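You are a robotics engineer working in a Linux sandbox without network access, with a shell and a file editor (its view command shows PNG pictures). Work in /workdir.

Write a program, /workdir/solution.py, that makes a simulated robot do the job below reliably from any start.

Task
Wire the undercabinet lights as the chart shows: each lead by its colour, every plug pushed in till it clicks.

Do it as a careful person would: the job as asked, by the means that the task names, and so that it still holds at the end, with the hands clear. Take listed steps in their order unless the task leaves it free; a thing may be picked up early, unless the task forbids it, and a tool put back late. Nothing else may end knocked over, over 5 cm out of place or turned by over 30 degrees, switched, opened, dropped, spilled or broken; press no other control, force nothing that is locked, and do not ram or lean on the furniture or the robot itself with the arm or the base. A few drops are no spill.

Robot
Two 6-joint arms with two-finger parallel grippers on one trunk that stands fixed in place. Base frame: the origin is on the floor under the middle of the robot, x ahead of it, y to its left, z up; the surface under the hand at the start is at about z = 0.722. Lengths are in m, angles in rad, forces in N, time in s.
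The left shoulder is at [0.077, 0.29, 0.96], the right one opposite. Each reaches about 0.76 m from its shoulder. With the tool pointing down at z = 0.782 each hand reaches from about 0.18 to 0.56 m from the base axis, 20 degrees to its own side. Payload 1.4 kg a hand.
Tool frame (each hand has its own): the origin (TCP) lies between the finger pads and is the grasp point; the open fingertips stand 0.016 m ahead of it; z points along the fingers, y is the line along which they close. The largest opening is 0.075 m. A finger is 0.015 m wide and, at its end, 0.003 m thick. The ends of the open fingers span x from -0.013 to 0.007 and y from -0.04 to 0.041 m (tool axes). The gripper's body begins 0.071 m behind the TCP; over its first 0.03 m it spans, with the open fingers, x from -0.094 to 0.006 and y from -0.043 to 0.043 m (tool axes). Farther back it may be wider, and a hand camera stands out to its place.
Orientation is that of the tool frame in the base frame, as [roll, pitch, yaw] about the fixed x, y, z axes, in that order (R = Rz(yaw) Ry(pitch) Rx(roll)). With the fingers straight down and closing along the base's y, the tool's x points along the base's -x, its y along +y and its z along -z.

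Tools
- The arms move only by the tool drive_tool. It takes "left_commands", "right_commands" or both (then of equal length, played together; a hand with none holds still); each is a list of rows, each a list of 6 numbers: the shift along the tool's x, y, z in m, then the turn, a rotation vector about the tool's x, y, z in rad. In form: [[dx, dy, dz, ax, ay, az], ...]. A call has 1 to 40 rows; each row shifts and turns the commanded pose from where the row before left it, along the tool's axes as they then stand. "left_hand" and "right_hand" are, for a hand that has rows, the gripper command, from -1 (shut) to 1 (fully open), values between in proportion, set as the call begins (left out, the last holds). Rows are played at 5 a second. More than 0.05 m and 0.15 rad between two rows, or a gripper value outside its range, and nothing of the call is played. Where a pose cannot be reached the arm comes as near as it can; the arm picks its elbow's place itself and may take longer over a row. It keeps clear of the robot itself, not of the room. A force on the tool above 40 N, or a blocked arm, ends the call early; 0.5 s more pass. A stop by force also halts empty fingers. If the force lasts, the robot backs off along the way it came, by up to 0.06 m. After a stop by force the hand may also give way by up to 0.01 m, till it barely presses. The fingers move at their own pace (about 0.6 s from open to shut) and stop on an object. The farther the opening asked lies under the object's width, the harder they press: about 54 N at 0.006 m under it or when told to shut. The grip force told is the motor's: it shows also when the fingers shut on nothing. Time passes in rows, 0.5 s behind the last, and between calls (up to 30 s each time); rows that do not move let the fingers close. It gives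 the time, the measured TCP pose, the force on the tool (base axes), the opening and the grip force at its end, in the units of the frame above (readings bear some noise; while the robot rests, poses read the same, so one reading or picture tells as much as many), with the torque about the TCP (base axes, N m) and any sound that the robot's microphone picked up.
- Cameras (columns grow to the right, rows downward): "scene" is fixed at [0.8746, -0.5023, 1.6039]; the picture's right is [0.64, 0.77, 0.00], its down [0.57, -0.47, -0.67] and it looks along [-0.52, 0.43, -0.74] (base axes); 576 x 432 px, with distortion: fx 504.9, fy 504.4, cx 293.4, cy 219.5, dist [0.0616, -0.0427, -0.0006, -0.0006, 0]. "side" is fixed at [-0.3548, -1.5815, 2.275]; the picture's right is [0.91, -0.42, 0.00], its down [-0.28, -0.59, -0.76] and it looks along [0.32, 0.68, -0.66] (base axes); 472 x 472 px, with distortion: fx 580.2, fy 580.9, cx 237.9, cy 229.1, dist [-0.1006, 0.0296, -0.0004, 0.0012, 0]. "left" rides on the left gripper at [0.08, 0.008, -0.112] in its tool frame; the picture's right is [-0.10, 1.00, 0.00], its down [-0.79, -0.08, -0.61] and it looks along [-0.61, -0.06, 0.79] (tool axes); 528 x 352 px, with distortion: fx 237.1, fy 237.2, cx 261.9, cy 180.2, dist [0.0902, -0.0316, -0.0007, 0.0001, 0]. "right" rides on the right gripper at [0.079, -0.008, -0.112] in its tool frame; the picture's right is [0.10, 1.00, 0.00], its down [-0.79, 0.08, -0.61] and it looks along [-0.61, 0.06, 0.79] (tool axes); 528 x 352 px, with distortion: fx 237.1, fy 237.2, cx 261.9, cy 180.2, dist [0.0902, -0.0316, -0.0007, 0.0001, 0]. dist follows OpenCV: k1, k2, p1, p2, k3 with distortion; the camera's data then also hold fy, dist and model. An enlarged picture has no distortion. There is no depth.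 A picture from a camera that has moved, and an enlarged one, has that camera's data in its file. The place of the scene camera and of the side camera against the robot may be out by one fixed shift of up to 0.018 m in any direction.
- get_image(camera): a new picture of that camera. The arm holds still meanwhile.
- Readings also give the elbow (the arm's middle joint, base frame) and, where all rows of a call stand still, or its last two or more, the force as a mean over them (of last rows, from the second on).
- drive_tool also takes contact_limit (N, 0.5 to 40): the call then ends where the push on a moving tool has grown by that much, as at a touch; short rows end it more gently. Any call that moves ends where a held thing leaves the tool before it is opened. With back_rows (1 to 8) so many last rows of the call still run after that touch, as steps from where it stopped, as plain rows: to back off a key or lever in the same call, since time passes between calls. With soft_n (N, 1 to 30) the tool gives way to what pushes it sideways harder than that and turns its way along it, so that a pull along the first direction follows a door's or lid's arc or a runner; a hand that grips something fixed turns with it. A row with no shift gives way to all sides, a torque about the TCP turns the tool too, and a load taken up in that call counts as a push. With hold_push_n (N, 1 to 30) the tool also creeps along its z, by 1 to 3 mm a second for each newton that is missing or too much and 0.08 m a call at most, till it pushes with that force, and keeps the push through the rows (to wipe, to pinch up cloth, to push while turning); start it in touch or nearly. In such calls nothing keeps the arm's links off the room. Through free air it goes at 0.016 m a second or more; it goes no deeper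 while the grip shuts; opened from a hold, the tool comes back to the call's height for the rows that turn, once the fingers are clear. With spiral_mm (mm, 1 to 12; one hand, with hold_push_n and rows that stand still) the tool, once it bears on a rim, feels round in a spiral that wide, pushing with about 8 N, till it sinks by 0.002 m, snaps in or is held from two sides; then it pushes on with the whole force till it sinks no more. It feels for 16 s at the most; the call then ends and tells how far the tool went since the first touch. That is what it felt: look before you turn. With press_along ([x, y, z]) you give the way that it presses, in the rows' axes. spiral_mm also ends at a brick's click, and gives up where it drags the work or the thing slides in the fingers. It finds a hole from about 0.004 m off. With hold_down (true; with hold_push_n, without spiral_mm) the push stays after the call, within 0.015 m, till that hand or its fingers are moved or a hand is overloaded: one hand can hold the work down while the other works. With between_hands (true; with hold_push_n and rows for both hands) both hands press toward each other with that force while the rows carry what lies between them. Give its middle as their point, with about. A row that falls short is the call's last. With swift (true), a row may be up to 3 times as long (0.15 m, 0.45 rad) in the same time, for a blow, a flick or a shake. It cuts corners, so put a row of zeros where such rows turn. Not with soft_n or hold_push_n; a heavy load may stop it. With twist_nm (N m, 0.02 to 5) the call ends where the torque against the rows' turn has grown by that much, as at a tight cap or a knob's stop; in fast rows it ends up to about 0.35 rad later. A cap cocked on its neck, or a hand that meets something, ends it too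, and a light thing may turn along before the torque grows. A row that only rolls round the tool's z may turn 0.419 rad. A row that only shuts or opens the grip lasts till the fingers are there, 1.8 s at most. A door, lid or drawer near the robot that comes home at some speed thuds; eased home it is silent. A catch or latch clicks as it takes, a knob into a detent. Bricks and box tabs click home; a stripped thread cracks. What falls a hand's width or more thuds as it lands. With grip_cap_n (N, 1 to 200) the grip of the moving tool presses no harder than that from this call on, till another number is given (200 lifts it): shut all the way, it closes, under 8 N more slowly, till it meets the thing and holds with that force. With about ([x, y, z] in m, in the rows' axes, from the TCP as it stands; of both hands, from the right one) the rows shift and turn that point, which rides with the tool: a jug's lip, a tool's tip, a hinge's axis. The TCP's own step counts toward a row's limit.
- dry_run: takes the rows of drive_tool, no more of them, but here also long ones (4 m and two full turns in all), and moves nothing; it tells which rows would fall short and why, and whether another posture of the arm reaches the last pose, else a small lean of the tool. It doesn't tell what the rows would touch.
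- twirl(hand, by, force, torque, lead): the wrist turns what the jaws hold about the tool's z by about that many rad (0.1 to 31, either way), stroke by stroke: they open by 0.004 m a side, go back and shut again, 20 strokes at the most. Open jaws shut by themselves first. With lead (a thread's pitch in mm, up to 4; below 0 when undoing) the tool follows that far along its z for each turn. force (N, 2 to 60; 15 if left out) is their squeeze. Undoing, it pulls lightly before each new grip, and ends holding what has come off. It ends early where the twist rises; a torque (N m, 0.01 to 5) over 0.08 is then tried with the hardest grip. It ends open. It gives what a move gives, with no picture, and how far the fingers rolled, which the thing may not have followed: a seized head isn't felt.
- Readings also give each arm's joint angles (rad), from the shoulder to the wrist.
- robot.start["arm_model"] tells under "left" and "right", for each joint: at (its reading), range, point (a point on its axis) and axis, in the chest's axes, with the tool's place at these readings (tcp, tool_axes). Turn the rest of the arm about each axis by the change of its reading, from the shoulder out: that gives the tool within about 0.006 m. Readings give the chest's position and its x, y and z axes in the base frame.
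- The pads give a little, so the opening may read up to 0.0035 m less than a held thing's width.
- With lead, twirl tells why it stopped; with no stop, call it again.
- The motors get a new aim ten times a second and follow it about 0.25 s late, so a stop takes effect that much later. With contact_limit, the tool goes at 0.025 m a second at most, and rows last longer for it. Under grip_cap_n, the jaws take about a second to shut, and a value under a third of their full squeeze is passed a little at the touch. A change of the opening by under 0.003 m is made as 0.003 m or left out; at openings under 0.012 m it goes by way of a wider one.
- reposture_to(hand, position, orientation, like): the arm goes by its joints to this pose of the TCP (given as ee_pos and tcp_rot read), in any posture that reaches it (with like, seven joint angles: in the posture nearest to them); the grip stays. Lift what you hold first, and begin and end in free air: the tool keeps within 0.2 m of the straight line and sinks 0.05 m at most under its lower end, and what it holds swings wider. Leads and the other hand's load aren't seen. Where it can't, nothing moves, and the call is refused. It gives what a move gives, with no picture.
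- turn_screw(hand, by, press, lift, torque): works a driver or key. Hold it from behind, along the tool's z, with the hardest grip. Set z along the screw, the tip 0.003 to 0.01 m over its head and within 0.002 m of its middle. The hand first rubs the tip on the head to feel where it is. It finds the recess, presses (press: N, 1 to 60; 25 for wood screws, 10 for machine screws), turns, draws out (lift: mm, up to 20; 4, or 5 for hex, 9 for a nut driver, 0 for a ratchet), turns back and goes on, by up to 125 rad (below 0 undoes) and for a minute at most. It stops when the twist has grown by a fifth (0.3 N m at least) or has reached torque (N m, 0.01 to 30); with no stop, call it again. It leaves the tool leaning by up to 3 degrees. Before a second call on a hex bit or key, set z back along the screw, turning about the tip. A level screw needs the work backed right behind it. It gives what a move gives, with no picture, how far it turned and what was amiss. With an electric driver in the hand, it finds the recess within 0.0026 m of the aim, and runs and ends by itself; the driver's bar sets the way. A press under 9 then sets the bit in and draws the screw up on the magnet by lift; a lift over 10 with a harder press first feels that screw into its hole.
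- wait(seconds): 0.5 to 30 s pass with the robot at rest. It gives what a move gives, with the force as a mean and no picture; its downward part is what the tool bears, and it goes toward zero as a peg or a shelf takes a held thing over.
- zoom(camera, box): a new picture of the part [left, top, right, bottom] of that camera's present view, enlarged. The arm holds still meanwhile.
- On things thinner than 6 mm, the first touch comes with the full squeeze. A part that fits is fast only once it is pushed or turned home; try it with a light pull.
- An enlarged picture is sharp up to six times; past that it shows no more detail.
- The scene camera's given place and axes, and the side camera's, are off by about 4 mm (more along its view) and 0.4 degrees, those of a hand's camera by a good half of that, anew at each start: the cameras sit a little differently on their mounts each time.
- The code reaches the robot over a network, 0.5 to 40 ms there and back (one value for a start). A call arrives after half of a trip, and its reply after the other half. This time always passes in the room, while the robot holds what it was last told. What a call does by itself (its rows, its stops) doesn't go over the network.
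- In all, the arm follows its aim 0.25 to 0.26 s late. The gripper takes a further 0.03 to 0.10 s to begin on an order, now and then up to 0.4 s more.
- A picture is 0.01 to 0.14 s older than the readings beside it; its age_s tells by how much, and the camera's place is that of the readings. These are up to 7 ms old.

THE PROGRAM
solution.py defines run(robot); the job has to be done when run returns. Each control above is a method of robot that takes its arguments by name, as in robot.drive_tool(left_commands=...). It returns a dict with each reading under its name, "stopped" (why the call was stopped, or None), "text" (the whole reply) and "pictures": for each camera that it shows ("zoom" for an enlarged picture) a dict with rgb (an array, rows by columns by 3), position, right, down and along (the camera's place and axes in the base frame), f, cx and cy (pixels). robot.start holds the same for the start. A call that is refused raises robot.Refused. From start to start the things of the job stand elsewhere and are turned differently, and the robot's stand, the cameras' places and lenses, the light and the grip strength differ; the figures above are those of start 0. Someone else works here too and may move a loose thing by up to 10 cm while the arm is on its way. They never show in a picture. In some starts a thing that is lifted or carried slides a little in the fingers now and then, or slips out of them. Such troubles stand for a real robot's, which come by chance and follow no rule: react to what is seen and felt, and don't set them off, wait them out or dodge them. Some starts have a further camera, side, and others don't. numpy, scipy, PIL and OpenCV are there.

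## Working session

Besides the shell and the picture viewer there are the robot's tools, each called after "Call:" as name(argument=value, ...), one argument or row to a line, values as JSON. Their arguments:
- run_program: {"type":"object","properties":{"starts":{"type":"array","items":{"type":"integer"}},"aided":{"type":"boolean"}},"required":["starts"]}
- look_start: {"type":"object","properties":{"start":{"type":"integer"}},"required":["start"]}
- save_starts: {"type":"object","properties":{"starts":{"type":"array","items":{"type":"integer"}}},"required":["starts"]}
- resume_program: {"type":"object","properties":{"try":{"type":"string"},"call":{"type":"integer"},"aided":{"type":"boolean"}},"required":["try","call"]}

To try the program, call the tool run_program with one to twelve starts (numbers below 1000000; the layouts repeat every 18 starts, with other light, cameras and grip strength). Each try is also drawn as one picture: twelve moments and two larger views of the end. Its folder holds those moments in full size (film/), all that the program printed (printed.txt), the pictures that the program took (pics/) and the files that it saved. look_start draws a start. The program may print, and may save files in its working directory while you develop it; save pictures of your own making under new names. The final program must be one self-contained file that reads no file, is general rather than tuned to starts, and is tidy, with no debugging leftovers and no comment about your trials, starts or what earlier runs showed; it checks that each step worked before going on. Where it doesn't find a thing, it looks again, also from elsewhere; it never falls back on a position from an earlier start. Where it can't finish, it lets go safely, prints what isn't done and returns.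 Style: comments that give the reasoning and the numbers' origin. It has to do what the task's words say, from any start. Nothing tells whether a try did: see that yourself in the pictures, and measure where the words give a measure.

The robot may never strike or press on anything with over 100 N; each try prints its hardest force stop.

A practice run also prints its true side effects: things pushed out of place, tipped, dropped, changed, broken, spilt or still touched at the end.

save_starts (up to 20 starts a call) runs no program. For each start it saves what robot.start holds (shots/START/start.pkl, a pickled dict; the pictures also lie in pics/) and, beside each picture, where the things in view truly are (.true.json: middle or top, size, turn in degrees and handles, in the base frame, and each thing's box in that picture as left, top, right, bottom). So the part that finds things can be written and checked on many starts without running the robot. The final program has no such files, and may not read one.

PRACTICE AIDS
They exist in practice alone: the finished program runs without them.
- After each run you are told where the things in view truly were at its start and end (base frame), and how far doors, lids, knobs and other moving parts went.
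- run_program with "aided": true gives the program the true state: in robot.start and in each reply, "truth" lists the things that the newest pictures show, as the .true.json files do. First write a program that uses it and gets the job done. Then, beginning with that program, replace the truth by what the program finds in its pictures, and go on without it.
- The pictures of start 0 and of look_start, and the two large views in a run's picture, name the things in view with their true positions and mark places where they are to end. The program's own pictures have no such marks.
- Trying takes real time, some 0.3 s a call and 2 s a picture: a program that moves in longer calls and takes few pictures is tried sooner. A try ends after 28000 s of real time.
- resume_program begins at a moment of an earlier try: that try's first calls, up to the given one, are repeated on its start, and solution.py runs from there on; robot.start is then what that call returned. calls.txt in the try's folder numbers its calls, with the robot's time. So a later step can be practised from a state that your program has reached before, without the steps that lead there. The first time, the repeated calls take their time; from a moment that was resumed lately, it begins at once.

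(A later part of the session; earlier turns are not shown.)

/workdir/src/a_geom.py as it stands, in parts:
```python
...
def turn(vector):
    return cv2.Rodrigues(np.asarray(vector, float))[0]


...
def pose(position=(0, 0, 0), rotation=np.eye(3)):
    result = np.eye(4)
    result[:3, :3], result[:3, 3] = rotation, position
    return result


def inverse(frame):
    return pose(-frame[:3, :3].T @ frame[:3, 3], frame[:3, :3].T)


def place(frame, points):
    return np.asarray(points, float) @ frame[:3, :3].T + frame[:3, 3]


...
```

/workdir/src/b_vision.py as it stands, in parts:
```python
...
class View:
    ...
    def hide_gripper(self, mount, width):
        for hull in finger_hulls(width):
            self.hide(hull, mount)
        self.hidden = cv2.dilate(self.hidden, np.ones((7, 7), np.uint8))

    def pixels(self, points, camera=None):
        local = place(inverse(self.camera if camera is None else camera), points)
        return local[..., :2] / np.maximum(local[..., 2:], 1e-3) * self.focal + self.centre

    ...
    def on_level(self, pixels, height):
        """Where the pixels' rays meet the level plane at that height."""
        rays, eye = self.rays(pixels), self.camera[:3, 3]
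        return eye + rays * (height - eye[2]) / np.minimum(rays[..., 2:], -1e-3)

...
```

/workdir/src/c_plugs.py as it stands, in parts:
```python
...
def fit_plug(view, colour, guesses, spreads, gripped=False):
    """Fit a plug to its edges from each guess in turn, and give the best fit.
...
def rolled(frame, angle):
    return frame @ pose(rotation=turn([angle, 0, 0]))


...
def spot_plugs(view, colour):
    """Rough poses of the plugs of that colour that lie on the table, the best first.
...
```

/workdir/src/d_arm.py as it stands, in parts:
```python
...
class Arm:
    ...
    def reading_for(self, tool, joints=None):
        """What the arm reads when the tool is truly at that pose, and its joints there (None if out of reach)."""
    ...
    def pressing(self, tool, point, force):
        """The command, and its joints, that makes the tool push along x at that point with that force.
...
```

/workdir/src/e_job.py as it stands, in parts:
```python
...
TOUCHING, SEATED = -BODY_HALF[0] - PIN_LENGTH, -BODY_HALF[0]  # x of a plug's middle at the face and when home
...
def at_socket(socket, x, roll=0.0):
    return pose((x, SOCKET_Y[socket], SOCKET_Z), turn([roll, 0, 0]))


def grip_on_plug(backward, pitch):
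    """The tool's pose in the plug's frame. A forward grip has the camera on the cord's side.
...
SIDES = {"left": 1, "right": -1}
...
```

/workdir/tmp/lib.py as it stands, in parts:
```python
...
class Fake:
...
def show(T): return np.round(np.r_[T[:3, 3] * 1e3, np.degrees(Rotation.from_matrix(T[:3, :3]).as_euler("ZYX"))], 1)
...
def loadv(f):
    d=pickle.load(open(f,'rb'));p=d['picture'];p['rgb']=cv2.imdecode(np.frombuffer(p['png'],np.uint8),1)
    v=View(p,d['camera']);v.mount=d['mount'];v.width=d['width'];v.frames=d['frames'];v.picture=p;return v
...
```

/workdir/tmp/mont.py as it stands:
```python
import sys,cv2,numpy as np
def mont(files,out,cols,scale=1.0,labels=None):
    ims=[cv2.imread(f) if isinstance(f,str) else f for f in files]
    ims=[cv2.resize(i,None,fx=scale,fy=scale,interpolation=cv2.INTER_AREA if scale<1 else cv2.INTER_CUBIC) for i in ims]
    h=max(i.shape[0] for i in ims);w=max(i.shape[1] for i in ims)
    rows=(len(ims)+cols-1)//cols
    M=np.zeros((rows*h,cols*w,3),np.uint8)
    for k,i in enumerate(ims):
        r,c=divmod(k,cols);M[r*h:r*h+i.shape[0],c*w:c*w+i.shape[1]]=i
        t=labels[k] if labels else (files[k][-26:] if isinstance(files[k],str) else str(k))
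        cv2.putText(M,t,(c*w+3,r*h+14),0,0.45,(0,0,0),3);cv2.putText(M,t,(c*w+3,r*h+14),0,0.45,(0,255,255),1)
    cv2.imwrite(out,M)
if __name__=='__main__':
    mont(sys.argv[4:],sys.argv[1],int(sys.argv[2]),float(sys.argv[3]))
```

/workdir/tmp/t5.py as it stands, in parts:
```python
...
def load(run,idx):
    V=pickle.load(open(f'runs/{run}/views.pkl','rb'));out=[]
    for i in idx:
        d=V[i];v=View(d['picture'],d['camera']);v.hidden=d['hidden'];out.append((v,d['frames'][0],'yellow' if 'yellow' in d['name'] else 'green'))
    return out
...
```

```bash
cd /workdir; ls runs/016_start17/*.jpg | xargs -n1 basename | tr '\n' ' '; cd runs/016_start17; python3 ../../tmp/mont.py ../../tmp/m1.png 4 0.5 v049_spot.jpg v076_held.jpg v116_held.jpg v413_spot.jpg v486_spot.jpg v522_spot.jpg v537_held.jpg v301_spot.jpg v389_spot.jpg v449_cord.jpg v406_survey.jpg s310_trouble.jpg
```

```text
s034_hang.jpg s054_trouble.jpg s237_hang.jpg s311_trouble.jpg s398_hang.jpg s420_trouble.jpg s437_trouble.jpg s474_trouble.jpg s492_trouble.jpg s619_hang.jpg s785_end.jpg v018_survey.jpg v021_survey.jpg v022_spot.jpg v025_survey.jpg v026_spot.jpg v028_spot.jpg v042_survey.jpg v043_spot.jpg v044_spot.jpg v047_survey.jpg v049_spot.jpg v059_survey.jpg v060_spot.jpg v061_spot.jpg v064_survey.jpg v066_spot.jpg v076_held.jpg v116_held.jpg v149_held.jpg v172_check.jpg v175_survey.jpg v176_spot.jpg v179_survey.jpg v181_spot.jpg v195_held.jpg v218_check.jpg v221_survey.jpg v224_survey.jpg v225_spot.jpg v226_spot.jpg v228_spot.jpg v245_survey.jpg v246_spot.jpg v247_spot.jpg v250_survey.jpg v252_spot.jpg v268_held.jpg v292_check.jpg v295_survey.jpg v296_spot.jpg v299_survey.jpg v301_spot.jpg v319_survey.jpg v320_spot.jpg v323_survey.jpg v325_spot.jpg v341_held.jpg v364_check.jpg v382_survey.jpg v383_spot.jpg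 v384_spot.jpg v387_survey.jpg v389_spot.jpg v406_survey.jpg v407_spot.jpg v410_survey.jpg v411_spot.jpg v413_spot.jpg v425_survey.jpg v426_spot.jpg v429_survey.jpg v430_spot.jpg v432_spot.jpg v442_survey.jpg v443_spot.jpg v446_survey.jpg v447_spot.jpg v449_cord.jpg v462_survey.jpg v463_spot.jpg v466_survey.jpg v467_spot.jpg v469_spot.jpg v479_survey.jpg v480_spot.jpg v483_survey.jpg v484_spot.jpg v486_spot.jpg v497_survey.jpg v498_spot.jpg v501_survey.jpg v502_spot.jpg v504_cord.jpg v515_survey.jpg v516_spot.jpg v519_survey.jpg v520_spot.jpg v522_spot.jpg v537_held.jpg v561_check.jpg v564_survey.jpg v567_survey.jpg v568_spot.jpg v570_spot.jpg v580_held.jpg v602_check.jpg v605_survey.jpg v606_spot.jpg v607_spot.jpg v610_survey.jpg v612_spot.jpg v627_survey.jpg v628_spot.jpg v629_spot.jpg v632_survey.jpg v634_spot.jpg v649_held.jpg v675_check.jpg v678_survey.jpg v679_spot.jpg v682_survey.jpg v684_spot.jpg v695_held.jpg v730_check.jpg v733_check.jpg v736_check.jpg v739_check.jpg v742_check.jpg v746_check.jpg v749_check.jpg v752_check.jpg v755_check.jpg v783_check.jpg [ WARN:0@0.021] global loadsave.cpp:275 findDecoder imread_('s310_trouble.jpg'): can't open/read file: check file path/integrity
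Traceback (most recent call last):
  File "/workdir/runs/016_start17/../../tmp/mont.py", line 14, in <module>
    mont(sys.argv[4:],sys.argv[1],int(sys.argv[2]),float(sys.argv[3]))
    ~~~~^^^^^^^^^^^^^^^^^^^^^^^^^^^^^^^^^^^^^^^^^^^^^^^^^^^^^^^^^^^^^^
  File "/workdir/runs/016_start17/../../tmp/mont.py", line 4, in mont
    ims=[cv2.resize(i,None,fx=scale,fy=scale,interpolation=cv2.INTER_AREA if scale<1 else cv2.INTER_CUBIC) for i in ims]
         ~~~~~~~~~~^^^^^^^^^^^^^^^^^^^^^^^^^^^^^^^^^^^^^^^^^^^^^^^^^^^^^^^^^^^^^^^^^^^^^^^^^^^^^^^^^^^^^^^
cv2.error: OpenCV(4.12.0) /io/opencv/modules/imgproc/src/resize.cpp:4208: error: (-215:Assertion failed) !ssize.empty() in function 'resize'
```

View /workdir/tmp/m1.png

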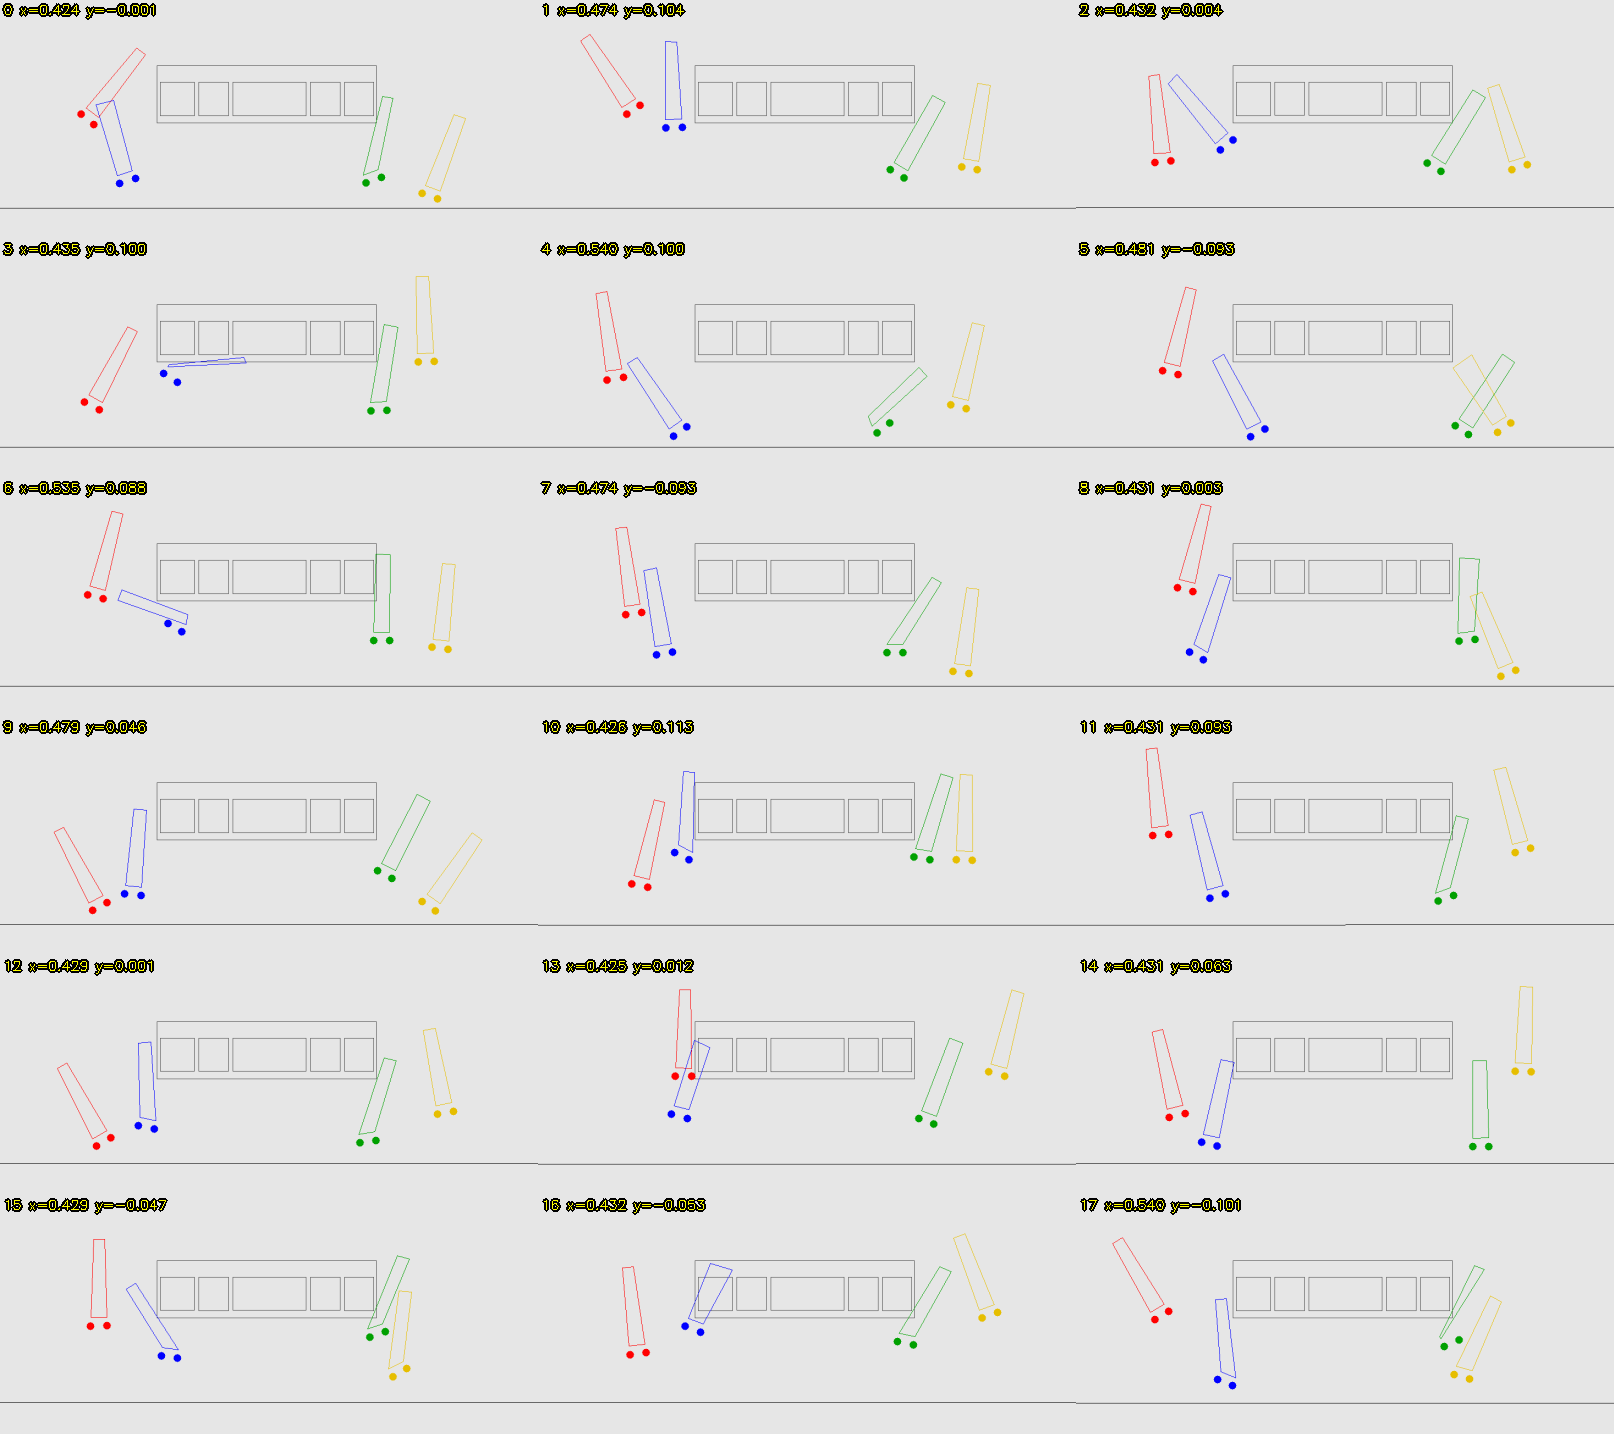

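```bash
cd /workdir/runs/016_start17; python3 ../../tmp/mont.py ../../tmp/m1.png 4 0.55 v049_spot.jpg v076_held.jpg v116_held.jpg v413_spot.jpg v486_spot.jpg v522_spot.jpg v537_held.jpg v301_spot.jpg v389_spot.jpg v449_cord.jpg v406_survey.jpg s311_trouble.jpg
```

```text
(no output)
```

View /workdir/tmp/m1.png

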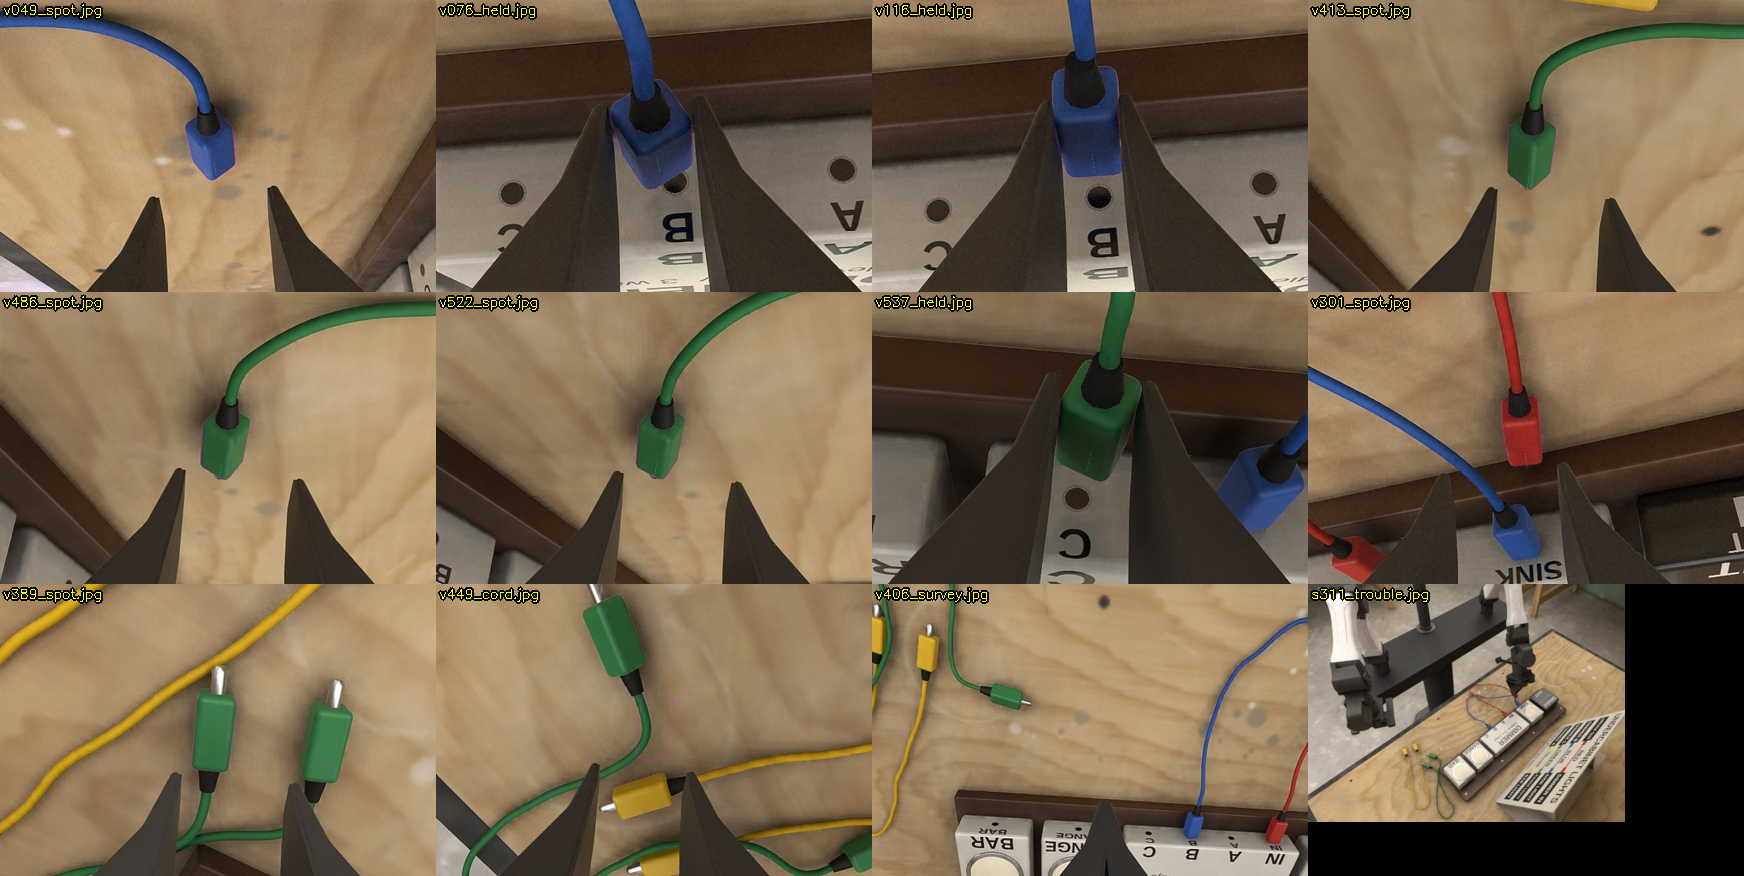

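```bash
cd /workdir; cat > tmp/t18.py <<'EOF'
exec(open('tmp/lib.py').read())
def rest(view,frame):
    h=np.abs(frame[2,:3])@np.array([0.0139,0.007,0.007])
    return pose(view.on_level(view.pixels(frame[:3, 3]), h), frame[:3, :3])
for f,c in [('17/v049','blue'),('17/v413','green'),('17/v486','green'),('17/v522','green'),('0/v330','green'),('17/v301','red'),('17/v634','yellow'),('17/v389','green'),('17/v684','yellow')]:
    g=glob.glob('runs/016_start'+f+'_spot.pkl')
    if not g: print(f,'missing');continue
    v=loadv(g[0]);v.hide_gripper(v.mount,v.width)
    r=min(spot_plugs(v,c),key=lambda e:np.linalg.norm(e[:3,3]-v.frames[0][:3,3]))
    print(f,show(v.frames[0]))
    for tilt in (0,0.25,-0.25):
        out=[]
        for roll in (0,0.4,-0.4,0.78):
            fit=fit_plug(v,c,[rest(v,rolled(r@pose(rotation=turn([0,tilt,0])),roll))],(0.005,0.005,0.0012,0.2,0.1,0.2))
            fit2=fit_plug(v,c,[rest(v,fit.frame)],(0.005,0.005,0.0012,0.2,0.1,0.2))
            out.append('%5.1f %5.1f %.2f > %5.1f %5.1f %.2f'%(*show(fit.frame)[4:],fit.share,*show(fit2.frame)[4:],fit2.share))
        print('    ',' | '.join(out))
EOF
python3 tmp/t18.py
cat > tmp/t17.py <<'EOF'
exec(open('tmp/lib.py').read())
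exec(open('src/e_job.py').read())
boards=pickle.load(open('tmp/boards18.pkl','rb'))
for n,side,s in ((17,'left','DIMMER B'),(17,'left','DIMMER IN'),(4,'right','DIMMER A'),(1,'right','DIMMER A'),(0,'left','DIMMER B')):
    arm=Arm(Fake(n),side,boards[n]);print(n,s)
    for p in (0.45,0.55,0.62,0.7):
        held=inverse(grip_on_plug(False,p));out=[]
        for roll in (0,0.15,0.3,0.45):
            home=at_socket(s,SEATED,-SIDES[side]*roll)@inverse(held)
            j=arm.reading_for(home)[1];k=arm.pressing(home,place(home,held[:3,3]),22)[1]
            out.append('-' if j is None else '%s>%s'%(j[2:].round(2),k[3:5].round(2)))
        print('  ',p,*out)
EOF
python3 tmp/t17.py
```

```text
17/v049 [-111.1   40.1    8.6  -90.3   -0.1  -34. ]
      -4.1  24.9 0.57 >   0.1  55.9 0.93 |  -4.8  23.1 0.61 >   0.0  55.9 0.94 |   0.1 -33.6 0.91 >   0.1 -33.7 0.92 |  -0.0  55.8 0.94 >   0.0  56.1 0.94
      13.7   8.5 0.41 >  13.4  10.1 0.42 |   9.6  10.3 0.44 >   9.1  13.0 0.43 |  11.6   0.5 0.36 >  12.4  11.0 0.41 |   6.6  56.9 0.74 >   0.1  56.2 0.94
      -4.8  18.9 0.58 >   0.0  55.8 0.94 | -11.8  15.0 0.34 > -14.0  16.8 0.41 |   0.6 -28.3 0.78 >   0.1 -33.7 0.93 |   0.2  56.6 0.92 >   0.0  56.1 0.94
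17/v413 [-125.5 -214.5    8.7   77.8   -0.3   39.4]
      -0.3  39.3 0.99 >   0.1  39.5 0.94 |   0.0  39.4 0.96 >   0.1  39.5 0.94 |   0.0 -50.1 0.99 >   0.1 -50.5 0.94 |   0.1  39.6 0.98 >   0.1  39.4 0.94
       1.8  36.6 0.77 >   0.1  39.3 0.94 |   0.3  39.0 0.90 >   0.1  39.5 0.94 |   0.3 -50.6 0.91 >   0.1 -50.6 0.93 |   0.3  39.4 0.94 >   0.1  39.5 0.96
       0.0  38.7 0.95 >   0.1  39.5 0.94 |   0.3  38.4 0.89 >   0.1  39.4 0.93 |   0.4 -50.7 0.88 >   0.1 -50.5 0.94 |   0.2  39.2 0.89 >   0.1  39.5 0.94
17/v486 [-100.2 -215.2    8.6   72.6   -0.5   32.9]
      -3.5 -28.5 0.61 >  -0.2 -57.2 0.93 |  -0.3  32.5 0.91 >  -0.2  32.5 0.94 |  -3.3 -46.1 0.72 >  -0.1 -57.4 0.93 |  -0.2  32.6 0.94 >  -0.2  32.5 0.93
      15.7 -16.0 0.40 >  14.4 -18.7 0.43 |   0.3  31.6 0.90 >  -0.2  32.5 0.94 |   7.5 -20.1 0.49 >   2.0 -24.0 0.44 |   0.3  31.9 0.87 >  -0.2  32.5 0.94
      -6.3 -23.2 0.59 >  -0.2 -57.2 0.93 |   0.3  31.3 0.95 >  -0.2  32.6 0.92 |   0.1 -57.6 0.96 >  -0.2 -57.5 0.94 |   0.3  31.4 0.91 >  -0.2  32.5 0.92
17/v522 [-101.3 -219.9    8.5   59.6   -0.7   27.8]
      -4.4 -22.4 0.58 >  -5.6 -18.2 0.53 |  -0.5  27.4 0.97 >  -0.4  27.4 0.97 |  -6.0 -19.8 0.56 >  -5.6 -17.8 0.59 |  -0.4  27.4 0.97 >  -0.4  27.4 0.97
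      16.2 -11.4 0.45 >  15.6 -11.5 0.48 |   6.6  25.5 0.65 >  -0.1  26.9 0.96 |  16.2 -11.1 0.48 >  16.4 -10.8 0.47 |   0.1  26.8 0.95 >  -0.4  27.3 0.97
      -5.9 -18.0 0.57 >  -5.6 -17.9 0.58 |   0.0  26.3 0.94 >  -0.4  27.4 0.97 |  -5.1 -16.1 0.57 >  -5.8 -18.3 0.57 |   0.1  26.5 0.94 >  -0.4  27.4 0.97
0/v330 [-104.4  -97.6    8.8   86.3   -0.6   41. ]
      -2.4 -39.6 0.74 >  -0.3 -49.0 0.91 |  -0.4  40.9 0.93 >  -0.3  41.0 0.91 |  -0.4 -48.6 0.93 >  -0.3 -49.0 0.94 |  -0.3  40.9 0.94 >  -0.3  41.0 0.91
      10.0 -21.4 0.49 >   0.2 -49.1 0.90 |   0.1  40.5 0.93 >  -0.4  41.0 0.92 |   6.4 -23.8 0.47 >  -0.2 -48.8 0.89 |   0.1  40.8 0.90 >  -0.3  41.0 0.92
      -0.6 -48.3 0.91 >  -0.3 -49.0 0.93 |  -0.1  39.9 0.91 >  -0.3  41.0 0.91 |  -0.0 -49.2 0.90 >  -0.3 -49.0 0.91 |  -0.1  40.6 0.93 >  -0.3  41.0 0.93
17/v301 [-45.6 156.3   7.1 -11.5  -0.9   0.2]
      -0.9   0.2 0.86 >  -0.9   0.2 0.87 |  -0.6  -0.1 0.84 >  -0.9   0.1 0.84 |  -0.4  -3.9 0.72 >  -0.8   0.0 0.86 |  -0.2  85.8 0.72 >  -0.7  85.4 0.74
      -0.4  -0.3 0.81 >  -0.9   0.1 0.84 |  -0.2  -0.5 0.85 >  -0.9   0.1 0.84 |  -0.1  -1.0 0.79 >  -0.9   0.1 0.85 |   0.3  86.6 0.67 >  -0.9  90.1 0.86
      -0.2  -1.2 0.80 >  -0.9   0.1 0.83 |  -6.4   1.8 0.42 >  -0.6  -0.3 0.81 | -12.6  -6.4 0.31 > -13.2  -2.6 0.43 | -11.0  87.0 0.56 >  -8.6  89.5 0.62
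17/v634 [-107.  -156.4   10.4   44.9   18.9   -0.9]
      17.1  -4.8 0.61 >  19.1  -0.5 0.84 |  15.8  14.2 0.61 >  17.2  12.6 0.69 |  18.3  -1.8 0.77 >  19.1  -0.4 0.85 |  15.9  14.7 0.61 >  17.3  12.5 0.68
      19.1  -0.5 0.83 >  19.1  -0.4 0.80 |  17.3  12.5 0.64 >  17.4  12.3 0.64 |  19.3  -0.4 0.86 >  19.1  -0.4 0.81 |  17.4  12.6 0.68 >  17.4  12.4 0.64
     -10.2  -2.7 0.34 >  12.3  -3.5 0.67 | -15.6   9.6 0.31 > -16.3   7.6 0.32 | -10.2  -3.7 0.39 >  -2.4  -3.3 0.38 | -15.7  11.1 0.29 > -16.4   8.8 0.28
17/v389 [ -65.1 -298.5    6.9 -157.3   -0.2    0.5]
      -0.2   0.5 0.99 >  -0.2   0.4 0.99 |   0.6   0.2 0.98 >   0.0   0.4 0.99 |   1.2   0.0 0.94 >   0.3   0.4 0.99 |   8.4  85.6 0.69 >   1.4  90.2 0.97
       6.5  -0.4 0.87 >   2.7   0.1 0.96 |  24.1  -0.8 0.69 >  25.5  -1.5 0.74 |  23.8   0.1 0.68 >  25.6  -1.3 0.72 |  24.1  89.5 0.66 >  29.7  89.7 0.73
     -12.5  -0.9 0.86 >  -9.9  -0.4 0.90 | -11.7  -1.0 0.83 >  -8.2  -0.2 0.91 | -14.3  -3.1 0.76 > -12.7  -0.9 0.86 | -10.1  88.4 0.90 >  -0.5  90.3 0.97
17/v684 [ -80.8 -320.     7.   -64.1   -0.5   -0.4]
      -0.5  -0.4 0.81 >  -0.4  -0.5 0.81 |  -0.3   8.2 0.64 >  -0.5   7.8 0.66 |  -0.0  -0.1 0.79 >  -0.5  -0.5 0.80 |  -0.5   8.4 0.67 >  -0.6   8.2 0.67
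       0.2   0.0 0.83 >  -0.4  -0.4 0.81 |   0.5   6.4 0.62 >  -0.9   8.0 0.67 |   0.3   0.2 0.85 >  -0.4  -0.4 0.81 |   0.4   7.4 0.66 >  -0.6   8.0 0.67
       0.1   0.5 0.85 >  -0.4  -0.4 0.79 | -13.9   7.2 0.37 > -11.9   0.9 0.42 | -10.2  -1.5 0.51 >   0.1   0.3 0.85 |  -8.8   6.9 0.46 >  -8.4   5.9 0.48
17 DIMMER B
   0.45 - - [0.67 0.65 1.66 0.76]>[0.35 1.88] [0.98 0.37 1.54 0.8 ]>[0.08 1.77]
   0.55 - [0.52 0.76 1.85 0.75]>[0.47 2.06] [0.92 0.44 1.74 0.78]>[0.15 1.96] [1.14 0.2  1.63 0.82]>[-0.08  1.86]
   0.62 - [0.76 0.58 1.91 0.75]>[0.3  2.11] [1.04 0.32 1.8  0.78]>[0.04 2.01] [1.24 0.09 1.69 0.83]>[-0.17  1.91]
   0.7 [0.52 0.73 2.07 0.71]>[0.47 2.26] [0.92 0.42 1.97 0.74]>[0.16 2.17] [1.15 0.19 1.87 0.78]>[-0.07  2.07] [ 1.32 -0.02  1.77  0.83]>[-0.27  1.98]
17 DIMMER IN
   0.45 [0.86 0.75 1.84 0.61]>[0.41 2.03] [1.1  0.53 1.72 0.62]>[0.19 1.9 ] [1.28 0.34 1.59 0.65]>[0.   1.78] [1.42 0.16 1.46 0.68]>[-0.17  1.66]
   0.55 [1.08 0.54 1.91 0.61]>[0.23 2.09] [1.27 0.35 1.79 0.63]>[0.03 1.97] [1.42 0.17 1.66 0.66]>[-0.15  1.85] [ 1.55 -0.01  1.54  0.7 ]>[-0.31  1.74]
   0.62 [1.2  0.41 1.96 0.6 ]>[0.11 2.13] [1.37 0.23 1.83 0.63]>[-0.08  2.01] [1.51 0.06 1.71 0.67]>[-0.25  1.9 ] [ 1.63 -0.11  1.59  0.72]>[-0.41  1.79]
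   0.7 [1.32 0.27 2.01 0.59]>[-0.02  2.17] [1.47 0.1  1.89 0.63]>[-0.19  2.06] [ 1.6  -0.07  1.78  0.67]>[-0.36  1.96] [ 1.7  -0.23  1.66  0.73]>[-0.52  1.85]
4 DIMMER A
   0.45 - - [0.68 0.64 1.65 0.76]>[0.34 1.87] [0.98 0.37 1.54 0.79]>[0.07 1.76]
   0.55 - [0.53 0.75 1.85 0.74]>[0.46 2.06] [0.92 0.44 1.74 0.77]>[0.15 1.95] [1.15 0.2  1.63 0.81]>[-0.08  1.85]
   0.62 - [0.76 0.57 1.9  0.74]>[0.29 2.11] [1.05 0.31 1.79 0.77]>[0.04 2.01] [1.24 0.09 1.69 0.82]>[-0.17  1.91]
   0.7 [0.54 0.72 2.07 0.7 ]>[0.45 2.26] [0.93 0.41 1.97 0.73]>[0.15 2.16] [1.16 0.18 1.86 0.78]>[-0.08  2.07] [ 1.33 -0.02  1.76  0.83]>[-0.27  1.98]
1 DIMMER A
   0.45 [0.29 1.1  1.91 0.83]>[0.83 2.15] [0.91 0.66 1.81 0.83]>[0.39 2.04] [1.18 0.4  1.7  0.85]>[0.13 1.94] [1.38 0.17 1.6  0.87]>[-0.1   1.84]
   0.55 [0.75 0.79 1.99 0.82]>[0.54 2.22] [1.08 0.5  1.89 0.84]>[0.24 2.12] [1.31 0.26 1.79 0.86]>[0.   2.03] [1.48 0.04 1.69 0.89]>[-0.22  1.93]
   0.62 [0.89 0.66 2.05 0.82]>[0.42 2.27] [1.17 0.4  1.96 0.84]>[0.15 2.18] [1.38 0.17 1.86 0.86]>[-0.08  2.09] [ 1.55 -0.05  1.76  0.9 ]>[-0.29  2.  ]
   0.7 [1.03 0.53 2.12 0.81]>[0.3  2.33] [1.27 0.29 2.03 0.83]>[0.05 2.24] [1.46 0.07 1.93 0.86]>[-0.17  2.16] [ 1.61 -0.15  1.84  0.91]>[-0.37  2.07]
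0 DIMMER B
   0.45 [1.56 0.46 1.9  0.8 ]>[0.18 2.13] [1.73 0.26 1.8  0.8 ]>[-0.03  2.02] [1.88 0.06 1.68 0.81]>[-0.23  1.91] [ 2.   -0.14  1.56  0.83]>[-0.43  1.8 ]
   0.55 [1.66 0.34 1.99 0.81]>[0.07 2.21] [1.82 0.13 1.88 0.81]>[-0.13  2.11] [ 1.96 -0.07  1.77  0.83]>[-0.34  2.  ] [ 2.08 -0.27  1.66  0.85]>[-0.54  1.89]
   0.62 [1.73 0.25 2.05 0.81]>[-0.    2.26] [1.88 0.05 1.94 0.81]>[-0.21  2.16] [ 2.02 -0.15  1.84  0.83]>[-0.41  2.06] [ 2.13 -0.36  1.73  0.87]>[-0.61  1.96]
   0.7 [1.8  0.14 2.11 0.8 ]>[-0.09  2.32] [ 1.94 -0.05  2.02  0.82]>[-0.29  2.23] [ 2.07 -0.25  1.92  0.84]>[-0.49  2.13] [ 2.18 -0.46  1.81  0.88]>[-0.69  2.04]
```

```bash
cd /workdir && ls && cat dev/build.sh && wc -l src/*.py dev/dbg.py && cat src/a_geom.py
```

```text
__pycache__
dev
pics
runs
shots
solution.py
src
start0
tmp
#!/bin/bash
# usage: build.sh extra files...   (concatenates the library and the given files into solution.py)
cd /workdir; cat src/a_geom.py src/b_vision.py src/c_plugs.py src/d_arm.py src/e_job.py "$@" > solution.py; python3 -m py_compile solution.py && wc -l solution.py
  118 src/a_geom.py
  294 src/b_vision.py
  229 src/c_plugs.py
  302 src/d_arm.py
  624 src/e_job.py
   56 dev/dbg.py
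 1623 total
import itertools
import math

import cv2
import numpy as np
from scipy.spatial.transform import Rotation

# ---------------------------------------------------------------------------
# The job and its parts
# ---------------------------------------------------------------------------
# All planning is in the board's frame: x = 0 is the plane of the socket faces,
# with +x into the sockets, y = 0 is the dimmer's middle and z = 0 the table.
# The parts' sizes were measured in close pictures from many sides.

# The chart, row by row. The dimmer's socket is named first.
CHART = {
    "red": ("DIMMER IN", "DRIVER OUT"),
    "blue": ("DIMMER B", "SINK"),
    "green": ("DIMMER C", "RANGE"),
    "yellow": ("DIMMER A", "BAR"),
}
SOCKET_Y = {
    "DRIVER OUT": 0.2397, "SINK": 0.145, "DIMMER IN": 0.069, "DIMMER A": 0.023,
    "DIMMER B": -0.023, "DIMMER C": -0.069, "RANGE": -0.145, "BAR": -0.233,
}
SOCKET_Z, SOCKET_RADIUS = 0.0351, 0.0031
# Boxes as (low corner, high corner, edge radius): four white units, the black
# driver, and the brown board under them.
UNIT_SPANS = [(-0.095, 0.095), (0.1068, 0.183), (-0.183, -0.1068), (-0.271, -0.1948), (0.1948, 0.2842)]
UNIT_TOP = 0.0555
BOXES = [(np.array([0, a, 0.0178]), np.array([0.0862, b, UNIT_TOP]), 0.0042) for a, b in UNIT_SPANS]
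BOXES.append((np.array([-0.0193, -0.2781, 0]), np.array([0.1297, 0.292, 0.0168]), 0.001))
DRIVER, BOARD = 4, 5

# A plug's frame: origin in the middle of its coloured body, x toward the pin.
BODY_HALF = np.array([0.0139, 0.00686, 0.00686])
BODY_EDGE_RADIUS = 0.0025
PIN_LENGTH = BOOT_LENGTH = 0.010
PIN_RADIUS = 0.0028
BOOT_RADII = (0.00436, 0.00288)  # at the body and at the cord
CORD_RADIUS = 0.002

TABLE_HEIGHT = 0.722  # in the base frame, as the task gives it
TABLE_FRONT = -0.24

# ---------------------------------------------------------------------------
# Geometry. A pose is a 4 x 4 matrix; a twist is a shift and a rotation vector.
# ---------------------------------------------------------------------------


def turn(vector):
    return cv2.Rodrigues(np.asarray(vector, float))[0]


def rotation_vector(matrix):
    return cv2.Rodrigues(np.ascontiguousarray(matrix))[0].ravel()


def pose(position=(0, 0, 0), rotation=np.eye(3)):
    result = np.eye(4)
    result[:3, :3], result[:3, 3] = rotation, position
    return result


def inverse(frame):
    return pose(-frame[:3, :3].T @ frame[:3, 3], frame[:3, :3].T)


def place(frame, points):
    return np.asarray(points, float) @ frame[:3, :3].T + frame[:3, 3]


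def shifted(frame, shift):
    return pose(frame[:3, 3] + shift, frame[:3, :3])


def nudged(frame, twist):
    """The frame shifted, and turned about its own origin, along the outer axes."""
    return pose(frame[:3, 3] + twist[:3], turn(twist[3:]) @ frame[:3, :3])


def difference(goal, frame):
    """The twist that nudges frame onto goal."""
    angle = Rotation.from_matrix(goal[:3, :3] @ frame[:3, :3].T).as_rotvec()
    return np.r_[goal[:3, 3] - frame[:3, 3], angle]


def box_corners(low, high):
    return np.array(list(itertools.product(*zip(low, high))))


def gap_to_box(points, low, high):
    return np.linalg.norm(np.maximum(np.maximum(low - points, points - high), 0), axis=-1)


def wrapped(angle):
    return (angle + math.pi) % (2 * math.pi) - math.pi


def flat(x, y, z, heading):
    return pose((x, y, z), turn([0, 0, heading]))


def heading_of(frame):
    return math.atan2(frame[1, 0], frame[0, 0])


FINGERS_DOWN = np.diag([-1.0, 1.0, -1.0])


def hand_pose(position, heading=0.0, pitch=0.0, roll=0.0):
    """A tool pose. At heading 0 its camera is on the robot's side; pitch leans the fingers forward."""
    return pose(position, turn([0, 0, heading]) @ turn([roll, 0, 0]) @ turn([0, -pitch, 0]) @ FINGERS_DOWN)


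def hand_angles(frame):
    heading, roll, tilt = Rotation.from_matrix(frame[:3, :3] @ FINGERS_DOWN).as_euler("ZXY")
    return np.array([heading, -tilt, roll])
```

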